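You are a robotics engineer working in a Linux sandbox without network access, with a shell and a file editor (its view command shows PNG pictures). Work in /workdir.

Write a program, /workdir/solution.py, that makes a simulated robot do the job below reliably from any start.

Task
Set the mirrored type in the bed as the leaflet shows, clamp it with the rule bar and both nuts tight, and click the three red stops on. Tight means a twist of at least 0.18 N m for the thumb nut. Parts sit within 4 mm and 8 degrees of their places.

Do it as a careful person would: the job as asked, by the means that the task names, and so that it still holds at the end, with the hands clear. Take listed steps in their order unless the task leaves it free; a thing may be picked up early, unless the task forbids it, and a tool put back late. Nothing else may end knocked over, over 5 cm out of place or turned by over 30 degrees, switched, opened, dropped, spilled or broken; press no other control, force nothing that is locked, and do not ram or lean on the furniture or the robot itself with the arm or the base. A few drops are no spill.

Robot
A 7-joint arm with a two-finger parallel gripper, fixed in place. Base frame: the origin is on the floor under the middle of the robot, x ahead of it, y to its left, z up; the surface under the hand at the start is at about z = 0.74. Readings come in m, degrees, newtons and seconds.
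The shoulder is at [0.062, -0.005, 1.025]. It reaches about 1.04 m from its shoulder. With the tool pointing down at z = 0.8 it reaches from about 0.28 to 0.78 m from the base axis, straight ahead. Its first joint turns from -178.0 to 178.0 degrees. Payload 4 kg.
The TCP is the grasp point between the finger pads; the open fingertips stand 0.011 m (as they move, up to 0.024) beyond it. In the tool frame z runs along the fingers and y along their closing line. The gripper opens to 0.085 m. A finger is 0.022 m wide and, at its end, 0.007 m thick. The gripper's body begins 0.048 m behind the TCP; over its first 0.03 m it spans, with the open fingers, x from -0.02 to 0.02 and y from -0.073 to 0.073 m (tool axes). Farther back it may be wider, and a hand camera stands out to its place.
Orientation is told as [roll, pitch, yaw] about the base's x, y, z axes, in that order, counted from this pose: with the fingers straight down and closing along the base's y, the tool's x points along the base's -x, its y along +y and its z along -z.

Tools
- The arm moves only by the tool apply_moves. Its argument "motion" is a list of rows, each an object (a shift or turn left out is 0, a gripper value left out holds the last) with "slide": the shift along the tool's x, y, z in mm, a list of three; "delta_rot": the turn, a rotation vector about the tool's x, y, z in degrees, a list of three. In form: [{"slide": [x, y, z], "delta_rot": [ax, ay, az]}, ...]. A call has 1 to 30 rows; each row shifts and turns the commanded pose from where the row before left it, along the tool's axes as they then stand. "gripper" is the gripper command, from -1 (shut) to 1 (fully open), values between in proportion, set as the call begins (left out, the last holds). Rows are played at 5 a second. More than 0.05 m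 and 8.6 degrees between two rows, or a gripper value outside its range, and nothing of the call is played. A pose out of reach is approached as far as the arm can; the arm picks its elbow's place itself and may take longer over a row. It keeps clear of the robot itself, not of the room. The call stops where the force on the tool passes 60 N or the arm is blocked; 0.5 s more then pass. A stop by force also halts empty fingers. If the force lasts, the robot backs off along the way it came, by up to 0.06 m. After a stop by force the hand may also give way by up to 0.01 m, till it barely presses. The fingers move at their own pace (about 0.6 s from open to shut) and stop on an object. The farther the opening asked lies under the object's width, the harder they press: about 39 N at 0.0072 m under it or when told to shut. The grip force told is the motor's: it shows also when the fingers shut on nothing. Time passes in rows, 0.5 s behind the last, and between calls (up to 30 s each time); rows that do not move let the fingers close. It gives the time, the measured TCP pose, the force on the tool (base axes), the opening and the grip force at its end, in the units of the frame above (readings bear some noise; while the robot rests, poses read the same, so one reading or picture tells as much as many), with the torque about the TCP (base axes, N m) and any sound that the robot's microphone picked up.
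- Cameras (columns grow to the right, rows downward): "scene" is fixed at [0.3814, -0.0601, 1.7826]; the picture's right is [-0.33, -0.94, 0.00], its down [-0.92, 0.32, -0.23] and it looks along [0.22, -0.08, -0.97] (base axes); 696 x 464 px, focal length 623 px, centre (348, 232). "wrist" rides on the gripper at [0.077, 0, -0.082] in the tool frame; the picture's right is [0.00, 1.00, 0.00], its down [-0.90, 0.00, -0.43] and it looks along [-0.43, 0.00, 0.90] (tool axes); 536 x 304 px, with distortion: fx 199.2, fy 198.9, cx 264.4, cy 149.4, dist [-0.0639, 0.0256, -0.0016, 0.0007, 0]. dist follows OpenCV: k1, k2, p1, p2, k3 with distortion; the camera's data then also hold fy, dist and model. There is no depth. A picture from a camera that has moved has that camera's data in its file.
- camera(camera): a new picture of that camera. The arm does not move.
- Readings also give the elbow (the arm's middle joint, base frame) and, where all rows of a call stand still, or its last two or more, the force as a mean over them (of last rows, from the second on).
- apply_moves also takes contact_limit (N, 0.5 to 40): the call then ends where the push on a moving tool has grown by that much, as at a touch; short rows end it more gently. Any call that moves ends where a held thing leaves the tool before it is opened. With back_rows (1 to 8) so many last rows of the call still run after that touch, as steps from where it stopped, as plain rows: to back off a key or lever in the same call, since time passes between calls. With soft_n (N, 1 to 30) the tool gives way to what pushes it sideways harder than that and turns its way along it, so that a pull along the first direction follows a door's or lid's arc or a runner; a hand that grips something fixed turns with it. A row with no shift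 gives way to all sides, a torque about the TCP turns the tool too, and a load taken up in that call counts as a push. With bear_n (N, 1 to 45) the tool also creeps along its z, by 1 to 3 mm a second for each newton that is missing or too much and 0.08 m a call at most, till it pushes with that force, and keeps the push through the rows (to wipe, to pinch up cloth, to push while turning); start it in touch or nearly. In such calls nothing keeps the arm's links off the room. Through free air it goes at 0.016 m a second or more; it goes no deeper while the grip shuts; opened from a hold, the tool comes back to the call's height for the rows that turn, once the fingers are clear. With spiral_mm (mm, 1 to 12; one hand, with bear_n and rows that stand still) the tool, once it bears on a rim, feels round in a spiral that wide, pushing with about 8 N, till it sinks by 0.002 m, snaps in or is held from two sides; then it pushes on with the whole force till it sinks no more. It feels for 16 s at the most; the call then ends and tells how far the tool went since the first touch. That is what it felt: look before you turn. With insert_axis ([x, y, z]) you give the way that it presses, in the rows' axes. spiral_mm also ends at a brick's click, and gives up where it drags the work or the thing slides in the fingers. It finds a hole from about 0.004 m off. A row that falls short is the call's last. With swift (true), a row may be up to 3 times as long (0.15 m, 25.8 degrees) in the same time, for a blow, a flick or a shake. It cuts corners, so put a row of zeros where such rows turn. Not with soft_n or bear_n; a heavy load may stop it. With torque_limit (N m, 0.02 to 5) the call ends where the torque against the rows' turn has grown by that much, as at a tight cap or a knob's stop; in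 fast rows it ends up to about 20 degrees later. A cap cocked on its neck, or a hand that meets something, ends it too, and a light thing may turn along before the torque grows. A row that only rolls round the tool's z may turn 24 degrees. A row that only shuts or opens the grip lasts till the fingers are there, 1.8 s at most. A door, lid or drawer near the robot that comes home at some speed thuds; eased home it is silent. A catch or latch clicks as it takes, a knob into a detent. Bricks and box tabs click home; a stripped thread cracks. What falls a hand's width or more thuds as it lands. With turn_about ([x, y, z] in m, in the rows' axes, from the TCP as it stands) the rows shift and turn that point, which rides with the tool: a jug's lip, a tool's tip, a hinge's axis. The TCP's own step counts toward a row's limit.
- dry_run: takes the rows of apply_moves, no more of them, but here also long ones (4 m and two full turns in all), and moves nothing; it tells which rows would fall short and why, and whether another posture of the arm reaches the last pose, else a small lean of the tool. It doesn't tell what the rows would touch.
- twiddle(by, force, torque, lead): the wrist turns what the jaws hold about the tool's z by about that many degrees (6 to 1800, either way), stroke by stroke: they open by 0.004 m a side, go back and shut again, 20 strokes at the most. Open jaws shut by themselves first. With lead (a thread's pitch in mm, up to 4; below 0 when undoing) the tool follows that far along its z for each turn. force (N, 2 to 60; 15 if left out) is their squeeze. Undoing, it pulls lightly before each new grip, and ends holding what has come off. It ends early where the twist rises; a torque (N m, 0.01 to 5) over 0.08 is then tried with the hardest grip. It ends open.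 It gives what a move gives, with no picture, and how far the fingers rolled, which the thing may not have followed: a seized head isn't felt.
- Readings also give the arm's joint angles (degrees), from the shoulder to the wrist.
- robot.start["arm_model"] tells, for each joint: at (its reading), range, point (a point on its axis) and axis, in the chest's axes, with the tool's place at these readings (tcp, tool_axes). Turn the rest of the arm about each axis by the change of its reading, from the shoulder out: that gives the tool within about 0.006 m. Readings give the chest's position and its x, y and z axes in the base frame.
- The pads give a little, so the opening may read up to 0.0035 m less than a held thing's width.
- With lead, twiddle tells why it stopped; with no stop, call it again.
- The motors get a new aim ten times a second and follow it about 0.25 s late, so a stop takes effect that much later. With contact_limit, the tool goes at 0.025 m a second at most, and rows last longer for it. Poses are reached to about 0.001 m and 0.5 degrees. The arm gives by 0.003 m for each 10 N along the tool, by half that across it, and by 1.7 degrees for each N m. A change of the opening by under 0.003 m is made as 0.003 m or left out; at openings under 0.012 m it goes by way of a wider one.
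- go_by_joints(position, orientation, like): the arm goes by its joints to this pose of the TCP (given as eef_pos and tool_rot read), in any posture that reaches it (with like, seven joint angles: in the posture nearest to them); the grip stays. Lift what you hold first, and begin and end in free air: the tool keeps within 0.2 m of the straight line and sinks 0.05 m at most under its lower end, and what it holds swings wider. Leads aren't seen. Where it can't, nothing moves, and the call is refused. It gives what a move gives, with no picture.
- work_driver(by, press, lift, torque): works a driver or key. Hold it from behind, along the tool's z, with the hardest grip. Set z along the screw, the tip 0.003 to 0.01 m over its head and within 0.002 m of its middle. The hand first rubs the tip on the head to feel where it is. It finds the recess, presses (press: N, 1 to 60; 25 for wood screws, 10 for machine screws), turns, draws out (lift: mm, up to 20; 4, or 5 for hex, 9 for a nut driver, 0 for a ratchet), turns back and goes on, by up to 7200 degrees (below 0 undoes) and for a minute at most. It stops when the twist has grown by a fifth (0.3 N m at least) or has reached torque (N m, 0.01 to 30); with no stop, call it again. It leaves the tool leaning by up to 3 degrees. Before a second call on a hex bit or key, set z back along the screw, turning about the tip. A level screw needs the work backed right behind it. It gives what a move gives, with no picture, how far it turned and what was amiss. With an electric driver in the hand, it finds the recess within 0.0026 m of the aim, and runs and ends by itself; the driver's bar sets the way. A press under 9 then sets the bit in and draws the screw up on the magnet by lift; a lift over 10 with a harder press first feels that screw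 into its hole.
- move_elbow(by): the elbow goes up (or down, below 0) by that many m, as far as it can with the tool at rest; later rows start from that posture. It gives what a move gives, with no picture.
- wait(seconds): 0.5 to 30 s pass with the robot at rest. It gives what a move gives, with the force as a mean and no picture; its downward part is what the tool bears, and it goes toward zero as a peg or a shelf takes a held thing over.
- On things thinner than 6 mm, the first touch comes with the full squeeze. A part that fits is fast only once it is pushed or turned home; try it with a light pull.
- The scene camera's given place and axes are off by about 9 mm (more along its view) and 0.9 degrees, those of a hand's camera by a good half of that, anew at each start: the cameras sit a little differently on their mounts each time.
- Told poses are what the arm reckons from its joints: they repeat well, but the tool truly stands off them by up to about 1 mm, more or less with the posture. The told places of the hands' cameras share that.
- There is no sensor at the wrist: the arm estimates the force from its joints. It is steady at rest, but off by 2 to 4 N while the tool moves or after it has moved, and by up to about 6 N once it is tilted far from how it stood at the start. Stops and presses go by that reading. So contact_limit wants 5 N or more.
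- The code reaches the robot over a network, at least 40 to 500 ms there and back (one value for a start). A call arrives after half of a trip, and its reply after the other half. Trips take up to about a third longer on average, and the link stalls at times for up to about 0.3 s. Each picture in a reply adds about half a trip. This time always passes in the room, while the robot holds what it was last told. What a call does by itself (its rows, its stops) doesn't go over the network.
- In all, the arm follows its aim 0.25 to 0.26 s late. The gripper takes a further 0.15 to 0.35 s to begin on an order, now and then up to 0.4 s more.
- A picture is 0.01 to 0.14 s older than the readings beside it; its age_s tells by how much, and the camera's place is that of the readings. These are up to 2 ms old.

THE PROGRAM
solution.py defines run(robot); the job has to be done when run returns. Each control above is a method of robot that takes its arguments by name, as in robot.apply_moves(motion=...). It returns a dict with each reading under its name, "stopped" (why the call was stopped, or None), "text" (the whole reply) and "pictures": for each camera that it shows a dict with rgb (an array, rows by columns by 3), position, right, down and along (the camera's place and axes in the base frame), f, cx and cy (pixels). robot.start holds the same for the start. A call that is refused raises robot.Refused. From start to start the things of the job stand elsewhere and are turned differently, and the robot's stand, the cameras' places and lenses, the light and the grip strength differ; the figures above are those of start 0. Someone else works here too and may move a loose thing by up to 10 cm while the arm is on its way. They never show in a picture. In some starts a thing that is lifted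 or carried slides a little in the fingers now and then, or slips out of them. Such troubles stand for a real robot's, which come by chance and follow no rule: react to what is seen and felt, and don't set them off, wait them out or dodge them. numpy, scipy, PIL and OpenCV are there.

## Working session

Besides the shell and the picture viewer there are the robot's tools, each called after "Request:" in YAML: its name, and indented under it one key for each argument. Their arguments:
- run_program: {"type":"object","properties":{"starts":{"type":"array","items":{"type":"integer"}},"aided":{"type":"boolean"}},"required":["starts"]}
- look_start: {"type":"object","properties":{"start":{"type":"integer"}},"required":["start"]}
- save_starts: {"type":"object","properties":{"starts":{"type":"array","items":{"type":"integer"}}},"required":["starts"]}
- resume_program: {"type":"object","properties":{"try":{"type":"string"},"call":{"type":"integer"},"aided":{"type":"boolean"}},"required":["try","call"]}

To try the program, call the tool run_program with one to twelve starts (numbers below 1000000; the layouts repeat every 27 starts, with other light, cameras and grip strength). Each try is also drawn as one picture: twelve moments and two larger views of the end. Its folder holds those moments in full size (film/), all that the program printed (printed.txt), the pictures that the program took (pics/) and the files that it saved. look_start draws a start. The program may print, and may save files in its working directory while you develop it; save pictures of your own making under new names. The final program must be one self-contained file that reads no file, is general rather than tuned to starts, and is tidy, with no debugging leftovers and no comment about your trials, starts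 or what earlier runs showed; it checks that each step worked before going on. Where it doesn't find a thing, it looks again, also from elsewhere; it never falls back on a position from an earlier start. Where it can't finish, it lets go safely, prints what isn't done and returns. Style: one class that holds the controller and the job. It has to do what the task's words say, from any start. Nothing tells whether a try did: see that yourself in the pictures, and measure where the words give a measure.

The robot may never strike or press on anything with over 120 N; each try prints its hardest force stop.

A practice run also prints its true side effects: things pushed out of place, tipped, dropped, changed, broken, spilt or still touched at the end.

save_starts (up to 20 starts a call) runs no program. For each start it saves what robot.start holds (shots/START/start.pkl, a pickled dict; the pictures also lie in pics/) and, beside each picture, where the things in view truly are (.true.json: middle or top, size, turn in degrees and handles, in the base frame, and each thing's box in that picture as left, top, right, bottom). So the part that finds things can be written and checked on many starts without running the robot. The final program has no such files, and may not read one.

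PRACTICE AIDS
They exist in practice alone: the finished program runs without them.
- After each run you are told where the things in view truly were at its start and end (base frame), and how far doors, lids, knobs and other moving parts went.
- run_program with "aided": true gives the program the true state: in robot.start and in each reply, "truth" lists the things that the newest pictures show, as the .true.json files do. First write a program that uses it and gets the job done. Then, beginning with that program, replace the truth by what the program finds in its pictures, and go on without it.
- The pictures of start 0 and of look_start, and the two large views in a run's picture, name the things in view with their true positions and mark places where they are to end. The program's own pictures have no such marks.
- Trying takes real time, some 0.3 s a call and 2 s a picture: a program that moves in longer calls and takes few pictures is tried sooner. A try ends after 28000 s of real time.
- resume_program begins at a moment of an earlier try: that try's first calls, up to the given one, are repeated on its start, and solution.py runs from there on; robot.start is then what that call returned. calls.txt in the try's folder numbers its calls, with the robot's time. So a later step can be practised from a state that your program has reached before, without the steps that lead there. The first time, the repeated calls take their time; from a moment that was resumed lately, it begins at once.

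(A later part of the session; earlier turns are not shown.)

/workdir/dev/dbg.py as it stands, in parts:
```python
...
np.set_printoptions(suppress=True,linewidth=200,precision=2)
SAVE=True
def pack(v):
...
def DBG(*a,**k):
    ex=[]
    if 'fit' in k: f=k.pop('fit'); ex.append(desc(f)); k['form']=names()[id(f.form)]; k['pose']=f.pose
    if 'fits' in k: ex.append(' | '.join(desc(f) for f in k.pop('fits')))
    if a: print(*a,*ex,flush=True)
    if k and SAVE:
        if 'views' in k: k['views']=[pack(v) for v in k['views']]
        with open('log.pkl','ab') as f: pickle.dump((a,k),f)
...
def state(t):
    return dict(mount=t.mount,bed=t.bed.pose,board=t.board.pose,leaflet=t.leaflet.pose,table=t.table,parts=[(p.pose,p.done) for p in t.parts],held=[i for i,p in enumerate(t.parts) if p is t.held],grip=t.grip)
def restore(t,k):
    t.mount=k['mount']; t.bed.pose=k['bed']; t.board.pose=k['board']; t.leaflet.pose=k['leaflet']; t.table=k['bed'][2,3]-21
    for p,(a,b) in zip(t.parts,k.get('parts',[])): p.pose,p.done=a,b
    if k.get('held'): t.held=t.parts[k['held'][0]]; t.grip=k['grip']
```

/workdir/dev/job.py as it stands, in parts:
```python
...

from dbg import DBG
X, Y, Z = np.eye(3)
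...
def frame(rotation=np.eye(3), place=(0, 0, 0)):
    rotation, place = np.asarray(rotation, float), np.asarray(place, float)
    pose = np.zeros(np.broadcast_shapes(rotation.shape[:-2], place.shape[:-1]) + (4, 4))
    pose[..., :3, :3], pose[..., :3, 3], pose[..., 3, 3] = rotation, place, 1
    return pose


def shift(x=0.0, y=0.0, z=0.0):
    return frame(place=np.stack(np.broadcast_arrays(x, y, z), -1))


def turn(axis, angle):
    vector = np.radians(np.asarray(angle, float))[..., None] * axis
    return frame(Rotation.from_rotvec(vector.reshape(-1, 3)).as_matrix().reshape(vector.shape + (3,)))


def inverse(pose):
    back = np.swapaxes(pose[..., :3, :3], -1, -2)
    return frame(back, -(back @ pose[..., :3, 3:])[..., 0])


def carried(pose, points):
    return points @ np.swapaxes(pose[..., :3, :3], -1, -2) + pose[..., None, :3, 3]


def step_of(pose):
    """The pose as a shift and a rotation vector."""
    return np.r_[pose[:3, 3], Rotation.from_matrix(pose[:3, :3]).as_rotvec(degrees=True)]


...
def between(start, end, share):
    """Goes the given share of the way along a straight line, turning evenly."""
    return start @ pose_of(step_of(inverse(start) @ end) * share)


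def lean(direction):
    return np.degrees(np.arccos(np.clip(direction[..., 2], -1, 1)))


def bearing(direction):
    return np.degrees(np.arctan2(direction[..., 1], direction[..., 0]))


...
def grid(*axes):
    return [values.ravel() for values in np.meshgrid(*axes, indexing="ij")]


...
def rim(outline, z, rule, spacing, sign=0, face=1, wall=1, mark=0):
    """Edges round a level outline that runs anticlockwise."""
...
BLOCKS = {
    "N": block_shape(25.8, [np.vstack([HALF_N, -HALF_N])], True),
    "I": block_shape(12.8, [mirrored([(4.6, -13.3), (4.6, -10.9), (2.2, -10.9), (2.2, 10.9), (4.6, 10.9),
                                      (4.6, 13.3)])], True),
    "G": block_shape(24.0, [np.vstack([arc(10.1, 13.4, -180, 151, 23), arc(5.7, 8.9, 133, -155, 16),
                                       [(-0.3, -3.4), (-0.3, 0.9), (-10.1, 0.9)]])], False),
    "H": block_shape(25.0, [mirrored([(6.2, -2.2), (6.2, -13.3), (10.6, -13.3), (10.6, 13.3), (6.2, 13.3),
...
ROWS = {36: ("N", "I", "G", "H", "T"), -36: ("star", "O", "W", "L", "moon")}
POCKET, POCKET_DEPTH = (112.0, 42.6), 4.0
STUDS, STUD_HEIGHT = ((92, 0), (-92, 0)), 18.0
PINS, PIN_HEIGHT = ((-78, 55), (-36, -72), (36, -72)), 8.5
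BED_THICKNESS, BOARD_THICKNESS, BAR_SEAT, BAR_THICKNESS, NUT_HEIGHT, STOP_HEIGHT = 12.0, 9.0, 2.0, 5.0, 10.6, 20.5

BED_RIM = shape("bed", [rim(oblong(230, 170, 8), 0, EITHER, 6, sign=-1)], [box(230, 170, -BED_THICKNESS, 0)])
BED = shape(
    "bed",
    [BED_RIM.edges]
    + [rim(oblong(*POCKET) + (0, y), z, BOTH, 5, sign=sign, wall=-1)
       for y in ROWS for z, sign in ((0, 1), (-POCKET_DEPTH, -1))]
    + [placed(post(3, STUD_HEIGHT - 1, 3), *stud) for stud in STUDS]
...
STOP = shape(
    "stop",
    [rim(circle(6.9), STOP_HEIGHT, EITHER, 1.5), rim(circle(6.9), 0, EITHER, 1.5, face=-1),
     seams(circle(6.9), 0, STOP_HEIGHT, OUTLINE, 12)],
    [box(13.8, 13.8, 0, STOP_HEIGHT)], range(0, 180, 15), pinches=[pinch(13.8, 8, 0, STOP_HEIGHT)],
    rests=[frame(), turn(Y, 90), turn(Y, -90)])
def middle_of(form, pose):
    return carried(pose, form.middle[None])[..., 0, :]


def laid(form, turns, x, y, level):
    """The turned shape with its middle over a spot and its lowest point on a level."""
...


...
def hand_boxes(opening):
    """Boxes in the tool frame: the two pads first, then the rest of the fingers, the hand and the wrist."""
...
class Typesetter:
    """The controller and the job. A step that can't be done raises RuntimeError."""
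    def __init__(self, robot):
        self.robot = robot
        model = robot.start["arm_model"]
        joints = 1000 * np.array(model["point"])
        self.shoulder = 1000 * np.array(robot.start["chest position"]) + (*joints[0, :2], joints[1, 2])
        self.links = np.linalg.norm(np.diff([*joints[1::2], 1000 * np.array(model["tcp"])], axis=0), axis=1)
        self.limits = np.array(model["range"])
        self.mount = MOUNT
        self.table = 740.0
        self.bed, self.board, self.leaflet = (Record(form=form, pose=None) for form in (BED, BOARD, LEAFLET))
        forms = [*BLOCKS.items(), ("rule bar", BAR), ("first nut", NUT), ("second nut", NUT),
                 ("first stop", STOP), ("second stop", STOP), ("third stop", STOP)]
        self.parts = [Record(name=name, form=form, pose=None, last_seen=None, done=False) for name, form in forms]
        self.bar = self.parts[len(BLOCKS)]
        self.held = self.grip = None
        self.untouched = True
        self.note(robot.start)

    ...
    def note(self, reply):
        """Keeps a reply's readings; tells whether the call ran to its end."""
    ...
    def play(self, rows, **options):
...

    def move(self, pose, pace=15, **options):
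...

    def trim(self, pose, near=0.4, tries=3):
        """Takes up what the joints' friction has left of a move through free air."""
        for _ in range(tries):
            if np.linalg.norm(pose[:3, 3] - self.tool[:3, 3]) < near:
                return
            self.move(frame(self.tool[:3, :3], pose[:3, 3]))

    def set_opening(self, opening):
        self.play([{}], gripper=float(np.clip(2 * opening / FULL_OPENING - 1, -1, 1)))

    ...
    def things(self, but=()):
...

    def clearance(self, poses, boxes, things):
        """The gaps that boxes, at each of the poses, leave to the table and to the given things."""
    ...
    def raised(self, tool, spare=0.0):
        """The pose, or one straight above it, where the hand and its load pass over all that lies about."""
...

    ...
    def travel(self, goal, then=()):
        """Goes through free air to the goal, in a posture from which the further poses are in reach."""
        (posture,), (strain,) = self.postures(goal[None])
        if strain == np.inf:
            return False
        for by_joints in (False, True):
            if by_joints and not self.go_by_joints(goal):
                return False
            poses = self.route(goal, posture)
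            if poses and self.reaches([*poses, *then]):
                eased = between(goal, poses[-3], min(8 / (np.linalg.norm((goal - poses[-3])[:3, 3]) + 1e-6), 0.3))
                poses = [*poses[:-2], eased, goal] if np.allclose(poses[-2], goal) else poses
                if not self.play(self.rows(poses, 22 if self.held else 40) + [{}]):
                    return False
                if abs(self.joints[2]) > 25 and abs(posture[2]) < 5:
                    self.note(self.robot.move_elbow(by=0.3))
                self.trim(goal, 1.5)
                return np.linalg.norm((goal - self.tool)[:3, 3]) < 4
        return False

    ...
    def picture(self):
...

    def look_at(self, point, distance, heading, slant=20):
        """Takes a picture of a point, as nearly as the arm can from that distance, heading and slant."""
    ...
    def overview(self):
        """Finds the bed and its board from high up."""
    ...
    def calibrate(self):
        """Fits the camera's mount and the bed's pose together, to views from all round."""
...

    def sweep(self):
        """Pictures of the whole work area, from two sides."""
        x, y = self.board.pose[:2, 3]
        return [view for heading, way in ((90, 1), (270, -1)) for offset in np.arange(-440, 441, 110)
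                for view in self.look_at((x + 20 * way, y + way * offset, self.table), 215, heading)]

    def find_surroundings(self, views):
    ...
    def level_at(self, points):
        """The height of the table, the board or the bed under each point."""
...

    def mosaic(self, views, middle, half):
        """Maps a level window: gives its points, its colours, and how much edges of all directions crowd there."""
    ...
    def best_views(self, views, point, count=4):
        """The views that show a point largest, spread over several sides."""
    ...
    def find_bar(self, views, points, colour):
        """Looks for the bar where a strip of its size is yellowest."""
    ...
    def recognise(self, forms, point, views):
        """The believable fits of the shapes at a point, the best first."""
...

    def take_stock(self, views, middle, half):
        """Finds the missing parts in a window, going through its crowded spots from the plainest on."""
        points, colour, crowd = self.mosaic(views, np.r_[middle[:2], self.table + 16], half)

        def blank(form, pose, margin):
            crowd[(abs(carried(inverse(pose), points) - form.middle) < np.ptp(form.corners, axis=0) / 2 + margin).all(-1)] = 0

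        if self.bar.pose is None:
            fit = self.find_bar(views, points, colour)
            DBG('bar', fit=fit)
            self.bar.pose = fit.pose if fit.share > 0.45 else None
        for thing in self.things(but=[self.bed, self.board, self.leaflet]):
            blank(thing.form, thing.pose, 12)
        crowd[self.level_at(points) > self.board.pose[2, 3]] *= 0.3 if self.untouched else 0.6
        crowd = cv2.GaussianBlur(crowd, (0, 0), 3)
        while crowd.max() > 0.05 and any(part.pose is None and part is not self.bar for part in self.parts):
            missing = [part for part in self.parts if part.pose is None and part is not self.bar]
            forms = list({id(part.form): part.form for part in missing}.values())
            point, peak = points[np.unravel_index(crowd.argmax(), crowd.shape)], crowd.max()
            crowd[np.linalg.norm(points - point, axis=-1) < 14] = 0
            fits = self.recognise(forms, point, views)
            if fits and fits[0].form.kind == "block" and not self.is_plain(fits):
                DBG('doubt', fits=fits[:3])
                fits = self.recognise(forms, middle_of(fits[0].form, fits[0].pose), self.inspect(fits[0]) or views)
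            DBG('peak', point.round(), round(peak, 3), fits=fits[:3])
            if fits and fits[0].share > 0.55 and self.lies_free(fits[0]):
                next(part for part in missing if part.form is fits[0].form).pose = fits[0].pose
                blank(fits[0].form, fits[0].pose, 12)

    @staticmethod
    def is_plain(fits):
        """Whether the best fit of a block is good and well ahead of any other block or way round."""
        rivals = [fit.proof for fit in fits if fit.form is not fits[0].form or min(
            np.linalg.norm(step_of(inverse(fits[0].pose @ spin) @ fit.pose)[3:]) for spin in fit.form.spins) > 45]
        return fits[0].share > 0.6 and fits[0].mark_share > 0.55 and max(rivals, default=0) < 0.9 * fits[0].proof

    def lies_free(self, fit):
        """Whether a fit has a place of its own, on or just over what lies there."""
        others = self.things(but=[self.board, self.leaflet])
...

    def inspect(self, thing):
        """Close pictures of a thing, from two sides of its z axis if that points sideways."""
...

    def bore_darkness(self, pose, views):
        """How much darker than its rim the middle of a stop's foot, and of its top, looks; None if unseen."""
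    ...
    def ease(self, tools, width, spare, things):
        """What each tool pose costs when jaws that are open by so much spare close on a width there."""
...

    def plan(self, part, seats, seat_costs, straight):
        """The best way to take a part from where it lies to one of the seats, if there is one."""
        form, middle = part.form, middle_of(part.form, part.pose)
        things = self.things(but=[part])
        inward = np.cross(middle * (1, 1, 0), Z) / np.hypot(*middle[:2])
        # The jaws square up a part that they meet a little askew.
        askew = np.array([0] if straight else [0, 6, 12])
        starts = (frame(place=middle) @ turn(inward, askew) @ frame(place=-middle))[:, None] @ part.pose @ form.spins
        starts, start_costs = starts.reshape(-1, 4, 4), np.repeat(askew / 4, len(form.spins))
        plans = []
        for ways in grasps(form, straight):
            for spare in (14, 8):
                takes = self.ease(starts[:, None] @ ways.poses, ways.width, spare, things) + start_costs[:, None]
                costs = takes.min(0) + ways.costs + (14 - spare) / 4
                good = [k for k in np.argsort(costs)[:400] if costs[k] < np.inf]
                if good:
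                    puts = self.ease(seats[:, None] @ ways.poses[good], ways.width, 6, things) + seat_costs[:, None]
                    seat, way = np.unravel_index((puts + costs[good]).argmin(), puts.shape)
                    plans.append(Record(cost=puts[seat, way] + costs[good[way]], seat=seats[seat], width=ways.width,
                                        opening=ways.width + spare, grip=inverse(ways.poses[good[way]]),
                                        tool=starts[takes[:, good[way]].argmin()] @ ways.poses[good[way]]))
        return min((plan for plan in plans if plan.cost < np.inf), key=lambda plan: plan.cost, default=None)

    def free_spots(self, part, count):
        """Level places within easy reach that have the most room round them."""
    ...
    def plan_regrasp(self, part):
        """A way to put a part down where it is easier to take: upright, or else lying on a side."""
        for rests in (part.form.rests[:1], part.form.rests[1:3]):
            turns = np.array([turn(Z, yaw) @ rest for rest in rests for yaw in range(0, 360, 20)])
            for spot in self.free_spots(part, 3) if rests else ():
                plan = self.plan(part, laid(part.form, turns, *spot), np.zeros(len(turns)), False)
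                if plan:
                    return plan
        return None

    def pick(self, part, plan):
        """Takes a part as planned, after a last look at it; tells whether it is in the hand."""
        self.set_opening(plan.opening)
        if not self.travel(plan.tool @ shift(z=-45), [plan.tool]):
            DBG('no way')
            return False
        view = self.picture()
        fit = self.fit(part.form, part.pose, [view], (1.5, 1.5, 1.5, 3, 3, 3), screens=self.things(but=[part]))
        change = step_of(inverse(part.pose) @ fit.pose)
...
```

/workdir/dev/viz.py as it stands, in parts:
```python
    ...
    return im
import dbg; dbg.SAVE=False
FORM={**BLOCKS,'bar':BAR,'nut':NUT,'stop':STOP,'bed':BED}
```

```bash
cd /workdir/dev
python - <<'E'
p='/workdir/dev/src/c_arm.py'; s=open(p).read()
s=s.replace('''        self.parts = [Record(name=name, form=form, pose=None, last_seen=None, done=False) for name, form in forms]
        self.bar = self.parts[len(BLOCKS)]
''','''        self.parts = [Record(name=name, form=form, pose=None, last_seen=None, way_known=False, seat=None)
                      for name, form in forms]
        self.blocks, self.bar, self.nuts, self.stops = self.parts[:10], self.parts[10], self.parts[11:13], self.parts[13:]
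''')
s=s.replace('''        self.held = self.grip = None
''','''        self.held = self.grip = self.held_width = None
''')
a=s.index('    def trim('); b=s.index('    def set_opening')
s=s[:a]+'''    def nudge(self, vector, pace=2, **options):
        """Shifts the commanded pose, which under load is not the measured one."""
        return self.move(frame(place=vector) @ self.tool, pace, **options)

    def trim(self, pose, near):
        """Takes up most of what the joints' friction has left of a move through free air."""
        for _ in range(2):
            miss = step_of(inverse(self.tool) @ pose)
            if max(np.linalg.norm(miss[:3]), np.linalg.norm(miss[3:])) > near:
                self.move(between(self.tool, pose, 0.7))

'''+s[b:]
s=s.replace("self.trim(goal, 1.5)","self.trim(goal, 2)")
open(p,'w').write(s)

p='/workdir/dev/src/e_find.py'; s=open(p).read()
a=s.index('    def take_stock'); b=s.index('    @staticmethod\n    def is_plain')
s=s[:a]+'''    def loose(self):
        return [part for part in self.parts if part.seat is None and part is not self.held]

    def lose(self, part):
        if part.pose is not None:
            part.last_seen = middle_of(part.form, part.pose)
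        part.pose, part.way_known, part.seat = None, False, None

    def take_stock(self, views, middle, half):
        """Checks the loose parts that the views show, then looks for the missing ones in a window."""
        for part in [part for part in self.loose() if part.pose is not None]:
            fit = self.fit(part.form, part.pose, self.best_views(views, middle_of(part.form, part.pose)) or views[:1],
                           screens=self.things(but=[part]))
            if fit.count > 0.8 * len(part.form.edges):
                part.pose = fit.pose
                if fit.share < 0.5:
                    DBG('gone', part.name, fit=fit)
                    self.lose(part)
        points, colour, crowd = self.mosaic(views, np.r_[middle[:2], self.table + 16], half)

        def blank(form, pose):
            crowd[(abs(carried(inverse(pose), points) - form.middle) < np.ptp(form.corners, axis=0) / 2 + 12).all(-1)] = 0

        if self.bar.pose is None:
            fit = self.find_bar(views, points, colour)
            DBG('bar', fit=fit)
            self.bar.pose = fit.pose if fit.share > 0.5 else None
        for thing in self.things(but=[self.bed, self.board, self.leaflet]):
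            blank(thing.form, thing.pose)
        crowd[self.level_at(points) > self.board.pose[2, 3]] *= 0.3 if self.untouched else 0.7
        crowd = cv2.GaussianBlur(crowd, (0, 0), 3)
        small = [part for part in self.loose() if part is not self.bar]
        forms = list({id(part.form): part.form for part in small}.values())
        for _ in range(40):
            if crowd.max() < 0.05 or all(part.pose is not None for part in small):
                break
            point, peak = points[np.unravel_index(crowd.argmax(), crowd.shape)], crowd.max()
            crowd[np.linalg.norm(points - point, axis=-1) < 14] = 0
            fits = self.recognise(forms, point, views)
            if fits and fits[0].share > 0.55 and fits[0].form.kind == "block" and not self.is_plain(fits):
                DBG('doubt', fits=fits[:3])
                fits = self.recognise(forms, middle_of(fits[0].form, fits[0].pose), self.inspect(fits[0]) or views)
            DBG('peak', point.round(), round(peak, 3), fits=fits[:2])
            missing = [part for part in small if part.pose is None]
            if fits and fits[0].form.kind == "block" and self.is_plain(fits):
                missing = [part for part in small if part.form is fits[0].form]
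            fits = [fit for fit in fits if fit.share > 0.55 and fit.proof > 0.8 * fits[0].proof
                    and any(part.form is fit.form for part in missing) and self.lies_free(fit)]
            if fits:
                next(part for part in missing if part.form is fits[0].form).pose = fits[0].pose
                blank(fits[0].form, fits[0].pose)

    def seek(self, part):
        """Looks for a missing part: first round where it was, then everywhere."""
        if part.pose is None and part.last_seen is not None:
            spot = np.r_[part.last_seen[:2], self.table]
            views = [view for heading, slant in ((90, 12), (180, 25), (270, 12)) for view in self.look_at(spot, 270, heading, slant)]
            DBG('seek', part.name, spot, views=views, state=state(self))
            if views:
                self.take_stock(views, spot, (250, 250) if part is self.bar else (150, 150))
        for reach, distance in ((440, 215), (550, 260)):
            if part.pose is None:
                self.take_stock(self.sweep(reach, distance), self.board.pose[:3, 3] + (25, 0, 0), (330, reach + 80))
        if part.pose is None:
            raise RuntimeError(f"the {part.name} was not found")

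'''+s[b:]
s=s.replace('''    def sweep(self):''','''    def sweep(self, reach=440, distance=215):''').replace("np.arange(-440, 441, 110)","np.arange(-reach, reach + 1, 110)").replace("self.table), 215, heading)]","self.table), distance, heading)]")
s+='''    def find_bore(self, stop):
        """Turns a stop's pose so that its foot is the end with the bore."""
        middle, axis = middle_of(STOP, stop.pose), stop.pose[:3, 2]
        views = []
        for aside in (0, 35):
            aims = [(180, 10)] if abs(axis[2]) > 0.7 else [(bearing(axis) + aside + end, 50) for end in (0, 180)]
            views += [view for heading, slant in aims for view in self.look_at(middle, 130, heading, slant)]
            fit = self.fit(STOP, stop.pose, views) if views else None
            if not fit or fit.share < 0.5:
                return self.lose(stop)
            foot, top = (0.2 if end is None else end for end in self.bore_darkness(fit.pose, views))
            DBG('bore', foot, top, fit=fit, views=views)
            if abs(foot - top) > 0.1:
                break
        stop.pose = fit.pose if foot > top else fit.pose @ shift(z=STOP_HEIGHT) @ turn(X, 180)
        stop.way_known = True

'''
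open(p,'w').write(s)

p='/workdir/dev/src/f_hand.py'; s=open(p).read()
s=s.replace("def plan(self, part, seats, seat_costs, straight):","def plan(self, part, seats, straight):").replace("ways.width, 6, things) + seat_costs[:, None]","ways.width, 8, things)").replace(", np.zeros(len(turns)), False)",", False)")
s=s.replace('''        things = self.things(but=[part])
        inward =''','''        things = self.things(but=[part])
        if len(form.spins) > 2:
            part.pose = part.pose @ turn(Z, bearing(part.pose[2, :3]))
        inward =''')
a=s.index('    def pick(')
s=s[:a]+'''    def last_look(self, part):
        """Looks at a part from just over it; gives how far it lies off, or None if it is not as thought."""
        view, others = self.picture(), self.things(but=[part])
        guesses = [(part.form, part.pose)]
        if part.form.kind == "block" and lean(part.pose[:3, 2]) < 45:
            guesses += [(block.form, part.pose @ turn(Z, spin)) for block in self.blocks if block.seat is None
                        for spin in (0, 180)[block is part:3 - len(block.form.spins)]]
        fit, *rivals = [self.fit(form, pose, [view], (1.5, 1.5, 1.5, 3, 3, 3), screens=others) for form, pose in guesses]
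        offset = (middle_of(part.form, fit.pose) - middle_of(part.form, part.pose)) * (1, 1, 0)
        DBG('hover', part.name, step_of(inverse(part.pose) @ fit.pose), round(max([r.proof for r in rivals], default=0), 1), fit=fit, views=[view])
        if fit.share < 0.5 or any(rival.proof > fit.proof + 0.3 for rival in rivals) or np.linalg.norm(offset) > 4:
            return self.lose(part)
        if part.form is STOP and (self.bore_darkness(fit.pose, [view])[1] or 0) > 0.3:
            part.way_known = False
            return None
        if np.linalg.norm(step_of(inverse(part.pose) @ fit.pose)[3:]) > 4:
            part.pose = fit.pose
            return None
        return offset

    def pick(self, part, plan):
        """Takes a part as planned; tells whether it is in the hand."""
        self.set_opening(plan.opening)
        if not self.travel(plan.tool @ shift(z=-45), [plan.tool]):
            DBG('no way')
            return False
        offset = self.last_look(part)
        if offset is None:
            return False
        tool = frame(place=offset) @ plan.tool
        self.move(tool @ shift(z=-24))
        self.move(tool, 5, contact_limit=9)
        self.untouched = False
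        miss = step_of(inverse(tool) @ self.tool)
        if np.linalg.norm(miss[:3]) < 2.5:
            self.set_opening(0)
            DBG('closed', miss, round(self.opening, 1), plan.width)
            if abs(self.opening + 1 - plan.width) < 3:
                slid = (inverse(self.tool) @ tool)[:3, 3] * (1, 0, 1)
                self.held, self.held_width, self.grip = part, plan.width, frame(place=slid) @ plan.grip
                if self.nudge(12 * Z, 6):
                    self.nudge(25 * Z, 15)
                return self.still_held()
            self.set_opening(plan.opening)
        DBG('missed', miss, self.reply['stopped'])
        self.move(self.tool @ shift(z=-45))
        self.lose(part)
        return False

    def still_held(self):
        if self.held and abs(self.opening + 1 - self.held_width) > 3.5:
            DBG('dropped', self.held.name, self.opening, self.reply['stopped'])
            self.held.pose = self.tool @ self.grip
            self.lose(self.held)
            self.held = None
        return self.held is not None

    def see_held(self, view, give):
        """Measures how the part sits in the jaws, where it may have slid; tells whether it was seen."""
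        pose = view.tool @ self.grip
        fit = self.fit(self.held.form, pose, [view], give)
        if fit.share < 0.6:
            slides = [view.tool @ shift(x, 0, z) @ turn(Y, pitch) @ self.grip
                      for x, z, pitch in zip(*grid((-4, 0, 4), (0, 4, 8), (-12, 0, 12)))]
            best = max((self.fit(fit.form, pose, [view], give) for pose in slides), key=lambda fit: fit.proof)
            fit = best if best.proof > fit.proof + 0.5 else fit
        DBG('held', step_of(inverse(pose) @ fit.pose), fit=fit, views=[view], grip=self.grip)
        if fit.share > 0.4:
            self.grip = inverse(view.tool) @ fit.pose
        return fit.share > 0.4

    def let_go(self):
        """Opens the jaws a little and draws the hand back."""
        part, self.held = self.held, None
        part.pose = self.tool @ self.grip
        self.set_opening(self.held_width + 8)
        self.move(self.tool @ shift(z=-15), 6)
        self.move(self.tool @ shift(z=-25))

    def lower(self, height):
        """Goes straight down till the tool is at a height or meets something; gives how far it is still above."""
        for _ in range(3):
            before = self.tool[2, 3]
            if self.nudge((height - 0.8 - before) * Z, 3, contact_limit=6) or before - self.tool[2, 3] < 0.8:
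                break
            if self.tool[2, 3] < height + 1 or not self.still_held():
                break
            self.nudge(0.5 * Z)
        return self.tool[2, 3] - height

    def put_down(self, seat):
        """Sets the held part down on a free spot; tells whether the hand is empty."""
        arrived = self.travel(shift(z=30) @ seat @ inverse(self.grip), [seat @ inverse(self.grip)])
        if self.still_held() and arrived:
            self.see_held(self.picture(), (2, 2, 2, 4, 4, 4))
            tool = seat @ inverse(self.grip)
            self.move(shift(z=8) @ tool)
            above = self.lower(tool[2, 3])
            DBG('put', round(above, 1), self.force)
            if self.still_held() and above < 5:
                part = self.held
                self.let_go()
                part.pose = shift(*(part.pose - seat)[:2, 3]) @ seat
        return not self.still_held()

    def set_aside(self):
        """Frees the hand: puts down what it holds, as it holds it, wherever there is room."""
        part = self.held
        up = (self.tool @ self.grip)[2, :3]
        rest = max(part.form.rests, key=lambda rest: rest[2, :3] @ up + 0.3 * rest[2, 2])
        for spot in self.free_spots(part, 4):
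            seats = laid(part.form, turn(Z, np.arange(0, 360, 20)) @ rest, *spot)
            costs = self.ease(shift(z=1.5) @ seats @ inverse(self.grip), self.held_width, 8, self.things())
            if costs.min() < np.inf and self.put_down(seats[costs.argmin()]):
                return
        self.lower(self.table)
        if self.still_held():
            self.let_go()
            self.lose(part)

    def fetch(self, part, seat):
        """Gets a part into the hand so that it can go to its seat in the bed; gives that seat, spun to suit."""
        for _ in range(12):
            self.seek(part)
            if part.form is STOP and not part.way_known:
                self.find_bore(part)
                continue
            plan = self.plan(part, self.bed.pose @ seat @ part.form.spins, True)
            if plan:
                if self.pick(part, plan):
                    return inverse(self.bed.pose) @ plan.seat
                continue
            plan = self.plan_regrasp(part)
            DBG('regrasp', part.name, plan and (round(plan.cost, 1), plan.width, lean(-plan.tool[:3, 2]).round(), plan.seat[:3, 3].round(), lean(plan.seat[:3, 2]).round()))
            if not plan:
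                self.make_room(part)
            elif self.pick(part, plan) and not self.put_down(plan.seat):
                self.set_aside()
        raise RuntimeError(f"the {part.name} could not be taken")

    def make_room(self, part):
        """Moves away the nearest loose neighbour of a part that the jaws can't get at."""
        others = [other for other in self.loose() if other is not part and other.pose is not None]
        for other in sorted(others, key=lambda other: self.clearance(part.pose[None], part.form.boxes, [other]).min())[:1]:
            plan = self.plan_regrasp(other)
            if plan and self.pick(other, plan) and not self.put_down(plan.seat):
                self.set_aside()
        self.lose(part)

'''
open(p,'w').write(s)

open('/workdir/dev/src/g_job.py','w').write('''    # ---------------------------------------------------------------------------------------- job

    def see_bed(self, views):
        """The bed's pose as these views show it; if it has moved, it is found anew with all that sits in it."""
        screens = [part for part in self.parts if part.seat is not None]
        screens += [Record(form=self.held.form, pose=self.tool @ self.grip)] if self.held else []
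        fit = self.fit(BED, self.bed.pose, views, (0.7, 0.7, 0.2, 0.03, 0.03, 0.2), (4, 3, 2, 1.5), screens)
        DBG('bed', step_of(inverse(self.bed.pose) @ fit.pose), round(fit.share, 2), fit.count)
        return fit.pose

    def line_up(self, seat, height):
        """Brings the held part over its seat and looks at both; gives the tool's pose for that seat."""
        tool = self.bed.pose @ seat @ inverse(self.grip)
        if not self.travel(shift(z=height) @ tool, [tool]) or not self.still_held():
            return None
        view = self.picture()
        if not self.see_held(view, (3, 0.3, 0.7, 0.3, 3, 0.3)):
            return None
        tool = self.see_bed([view]) @ seat @ inverse(self.grip)
        room = self.clearance(tool[None], hand_boxes(self.held_width), self.things()).min()
        return tool if room > -0.3 and lean(-tool[:3, 2]) < 8 else None

    def feed_in(self, tool, slack):
        """Lowers the held part to its seat, feeling round for the opening if it meets a rim."""
        above = self.lower(tool[2, 3])
        DBG('lowered', round(above, 1), step_of(inverse(tool) @ self.tool), self.force)
        if above > slack and self.still_held():
            self.play([{}] * 3, bear_n=9, spiral_mm=3)
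            DBG('spiral', step_of(inverse(tool) @ self.tool), self.reply['stopped'])
            self.move(frame(tool[:3, :3], self.tool[:3, 3]), 1)
            if self.still_held() and slack < self.tool[2, 3] - tool[2, 3] < above - 1.5:
                self.lower(tool[2, 3])
        return self.still_held() and self.tool[2, 3] - tool[2, 3] < slack

    def insert_block(self, seat):
        """Comes down beside the block's place, goes over to the neighbour, sinks in, and closes up the row."""
        tool = self.line_up(seat, 27)
        if tool is None:
            return False
        ahead = self.bed.pose[:3, 0]
        first = seat[0, 3] + self.held.form.width / 2 > POCKET[0] / 2 - 1
        beside = frame(place=7 * Z - 3 * ahead) @ tool
        self.move(shift(z=20) @ beside)
        self.move(beside, 5, contact_limit=9)
        self.trim(beside, 0.6)
        self.nudge((1 if first else 3) * ahead)
        if not self.feed_in(tool, 1.8):
            return False
        self.nudge(1.5 * Z + (2 * first + 2.5) * ahead, 1)
        DBG('closed up', step_of(inverse(self.bed.pose @ seat) @ self.tool @ self.grip), self.force)
        self.nudge(-1.5 * ahead)
        self.let_go()
        return True

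    def insert_bar(self, seat):
        tool = self.line_up(seat, 28)
        if tool is None:
            return False
        self.move(shift(z=19) @ tool, 5)
        self.trim(shift(z=19) @ tool, 0.5)
        if not self.feed_in(tool, 2):
            return False
        self.see_held(self.picture(), (1, 0.3, 0.7, 0.3, 3, 0.3))
        if lean((self.tool @ self.grip)[:3, 2]) > 2:
            return False
        self.let_go()
        return True

    def screw_nut(self, seat):
        """Slips the nut over the stud's plain tip, runs it down and tightens it."""
        tool = self.line_up(seat, 25)
        if tool is None:
            return False
        self.move(shift(z=14) @ tool, 5)
        self.trim(shift(z=14) @ tool, 0.6)
        if not self.feed_in(shift(z=THREAD - 1) @ tool, 3.5):
            return False
        tight = 0
        for _ in range(8):
            self.note(self.robot.twiddle(by=90 if tight else 1080, force=15, lead=PITCH, torque=NUT_TORQUE))
            above = self.tool[2, 3] - tool[2, 3]
            DBG('twiddle', step_of(inverse(tool) @ self.tool), self.reply.get('fingers rolled'), self.reply['stopped'], self.reply.get('heard'))
            tight = tight + 1 if "twist" in (self.reply["stopped"] or "") and above < 2 else 0
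            if tight == 2:
                break
        self.grip = inverse(self.tool) @ self.bed.pose @ seat
        self.let_go()
        if tight < 2:
            raise RuntimeError("a nut did not come tight")
        return True

    def click_stop(self, seat):
        tool = self.line_up(seat, 25)
        if tool is None:
            return False
        self.move(shift(z=12) @ tool, 5)
        self.trim(shift(z=12) @ tool, 0.6)
        if not self.feed_in(tool, 3.5):
            return False
        clicked, pushed = False, 0
        while not clicked and pushed < 20 and self.force[2] < 32:
            self.nudge(-2 * Z)
            clicked, pushed = "heard" in self.reply, pushed + 2
        DBG('click', self.reply.get('heard'), pushed, self.force, step_of(inverse(tool) @ self.tool))
        self.nudge(pushed * Z, 4)
        if clicked:
            self.let_go()
        return clicked

    def sits(self, part, seat, views):
        """Whether the views show a part in its seat."""
        pose = self.bed.pose @ seat
        others = [other for other in self.parts if other.seat is not None and other is not part]
        fit = self.fit(part.form, pose, views, (1.5, 1.5, 1, 3, 3, 3), screens=others)
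        miss = step_of(inverse(pose) @ fit.pose)
        DBG('sits', part.name, miss, fit=fit, views=views[:1], seat=pose)
        return fit.share > 0.35 and np.linalg.norm(miss[:3]) < 3 and np.linalg.norm(miss[3:]) < 5

    def install(self, part, seat, insert):
        """Takes a part to its seat, again and again till it is seen to sit there."""
        for _ in range(5):
            spun = self.fetch(part, seat)
            for _ in range(2):
                if not self.still_held() or insert(spun):
                    break
                self.nudge(20 * Z, 5)
            if self.still_held():
                self.set_aside()
            elif part.pose is not None:
                if self.sits(part, spun, [self.picture()]) or self.sits(part, spun, self.inspect(part)):
                    part.seat, part.pose = spun, self.bed.pose @ spun
                    DBG('DONE', part.name, self.reply['time_s'], state=state(self))
                    return
                self.lose(part)
        raise RuntimeError(f"the {part.name} would not go into its place")

    def survey(self):
        views = self.overview()
        self.calibrate()
        sweep = self.sweep()
        self.find_surroundings(views + sweep)
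        DBG('sweep', views=sweep, state=state(self))
        self.take_stock(sweep, self.board.pose[:3, 3] + (45, 0, 0), (300, 520))
        DBG('survey', self.reply['time_s'], state=state(self))

    def steps(self):
        for y, names in ROWS.items():
            edge = POCKET[0] / 2
            for name in names:
                block, = [block for block in self.blocks if block.form is BLOCKS[name]]
                yield block, shift(edge - block.form.width / 2, y, -POCKET_DEPTH), self.insert_block
                edge -= block.form.width + 0.1
        yield self.bar, shift(z=BAR_SEAT), self.insert_bar
        for nut, stud in zip(self.nuts, STUDS):
            yield nut, shift(*stud, BAR_SEAT + BAR_THICKNESS), self.screw_nut
        for stop, pin in zip(self.stops, PINS):
            yield stop, shift(*pin), self.click_stop

    def work(self):
        try:
            if self.bed.pose is None:
                self.survey()
            for part, seat, insert in self.steps():
                if part.seat is None:
                    self.install(part, seat, insert)
            print("The type is set and clamped, and the stops are on.")
        except RuntimeError as trouble:
            if self.still_held():
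                self.set_aside()
            print(f"Stopped: {trouble}. Not done:", ", ".join(part.name for part in self.loose()))
        self.move(self.raised(self.tool, 100), 30)


def run(robot):
    Typesetter(robot).work()
''')
p='/workdir/dev/src/a_shapes.py'; s=open(p).read()
s=s.replace("\nBED_RIM =","THREAD, PITCH, NUT_TORQUE = 5.4, 1.0, 0.45\n\nBED_RIM =",1).replace("POCKET, POCKET_DEPTH = (112.0, 42.6), 4.0","POCKET, POCKET_DEPTH = (112.0, 42.8), 4.0")
open(p,'w').write(s)
s=open('build.py').read().replace('from dbg import DBG','from dbg import DBG, state'); open('build.py','w').write(s)
s=open('dbg.py').read().replace("(p.pose,p.done) for p in t.parts]","(p.pose,p.seat,p.way_known) for p in t.parts]").replace("for p,(a,b) in zip(t.parts,k.get('parts',[])): p.pose,p.done=a,b","for p,a in zip(t.parts,k.get('parts',[])): p.pose,p.seat,p.way_known=a if len(a)==3 else (a[0],None,False)").replace("    if a: print(*a,*ex,flush=True)\n","    if a:\n        if QUIET:\n            with open('dbg.txt','a') as f: print(*a,*ex,file=f)\n        else: print(*a,*ex,flush=True)\n").replace("SAVE=True","SAVE=True; QUIET=True")
open('dbg.py','w').write(s)
s=open('viz.py').read().replace("dbg.SAVE=False","dbg.SAVE=False; dbg.QUIET=False"); open('viz.py','w').write(s)
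E
python build.py; cat > ../solution.py <<'E'
import sys; sys.path.insert(0,'/workdir/dev')
from job import *
E
```

```text
(no output)
```

Request:
run_program:
  starts: [0]

```text
start 0: the program ran to its end; ended at 1070 s after 497 calls; force stops 0; side effects: none; picture: runs/014_start0/film.png
truly, at the start (base frame, m): type bed middle [0.553, -0.075, 0.764], turned -90.0 degrees; letter n block middle [0.658, 0.128, 0.761], turned -95.0 degrees; letter i block middle [0.513, 0.2, 0.761], turned -90.0 degrees; letter g block middle [0.673, -0.429, 0.752], turned 68.0 degrees; letter h block middle [0.548, 0.259, 0.757], turned -144.0 degrees; letter t block middle [0.565, 0.13, 0.761], turned -166.0 degrees; star block middle [0.796, 0.093, 0.752], turned 166.0 degrees; letter o block middle [0.447, 0.149, 0.758], turned 55.0 degrees; letter w block middle [0.714, 0.27, 0.752], turned -69.0 degrees; letter l block middle [0.736, 0.191, 0.758], turned 87.0 degrees; moon block middle [0.612, 0.22, 0.761], turned 80.0 degrees; brass rule bar middle [0.7, -0.051, 0.766], turned 88.0 degrees; thumb nut middle [0.51, -0.415, 0.745], turned 35.0 degrees; thumb nut middle [0.629, -0.424, 0.745], turned -3.0 degrees; lay stop middle [0.634, -0.294, 0.756], turned 135.0 degrees; lay stop middle [0.489, -0.278, 0.756], turned 88.0 degrees
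truly, at the end (base frame, m): type bed middle [0.553, -0.076, 0.764], turned -90.0 degrees; letter n block middle [0.589, -0.119, 0.769], turned -91.0 degrees; letter i block middle [0.588, -0.099, 0.769], turned -91.0 degrees; letter g block middle [0.589, -0.081, 0.769], turned -91.0 degrees; letter h block middle [0.589, -0.056, 0.769], turned 89.0 degrees; letter t block middle [0.589, -0.033, 0.769], turned -91.0 degrees; star block middle [0.517, -0.124, 0.769], turned -90.0 degrees; letter o block middle [0.517, -0.102, 0.769], turned 90.0 degrees; letter w block middle [0.516, -0.071, 0.769], turned -90.0 degrees; letter l block middle [0.517, -0.045, 0.769], turned -90.0 degrees; moon block middle [0.517, -0.028, 0.769], turned -90.0 degrees; brass rule bar middle [0.554, -0.076, 0.773], turned -90.0 degrees; thumb nut middle [0.552, -0.168, 0.772], turned -16.0 degrees; thumb nut middle [0.553, 0.016, 0.778], turned 64.0 degrees; lay stop middle [0.634, -0.294, 0.756], turned 136.0 degrees; lay stop middle [0.49, -0.278, 0.756], turned 89.0 degrees
Stopped: a nut did not come tight. Not done: second nut, first stop, second stop, third stop
```

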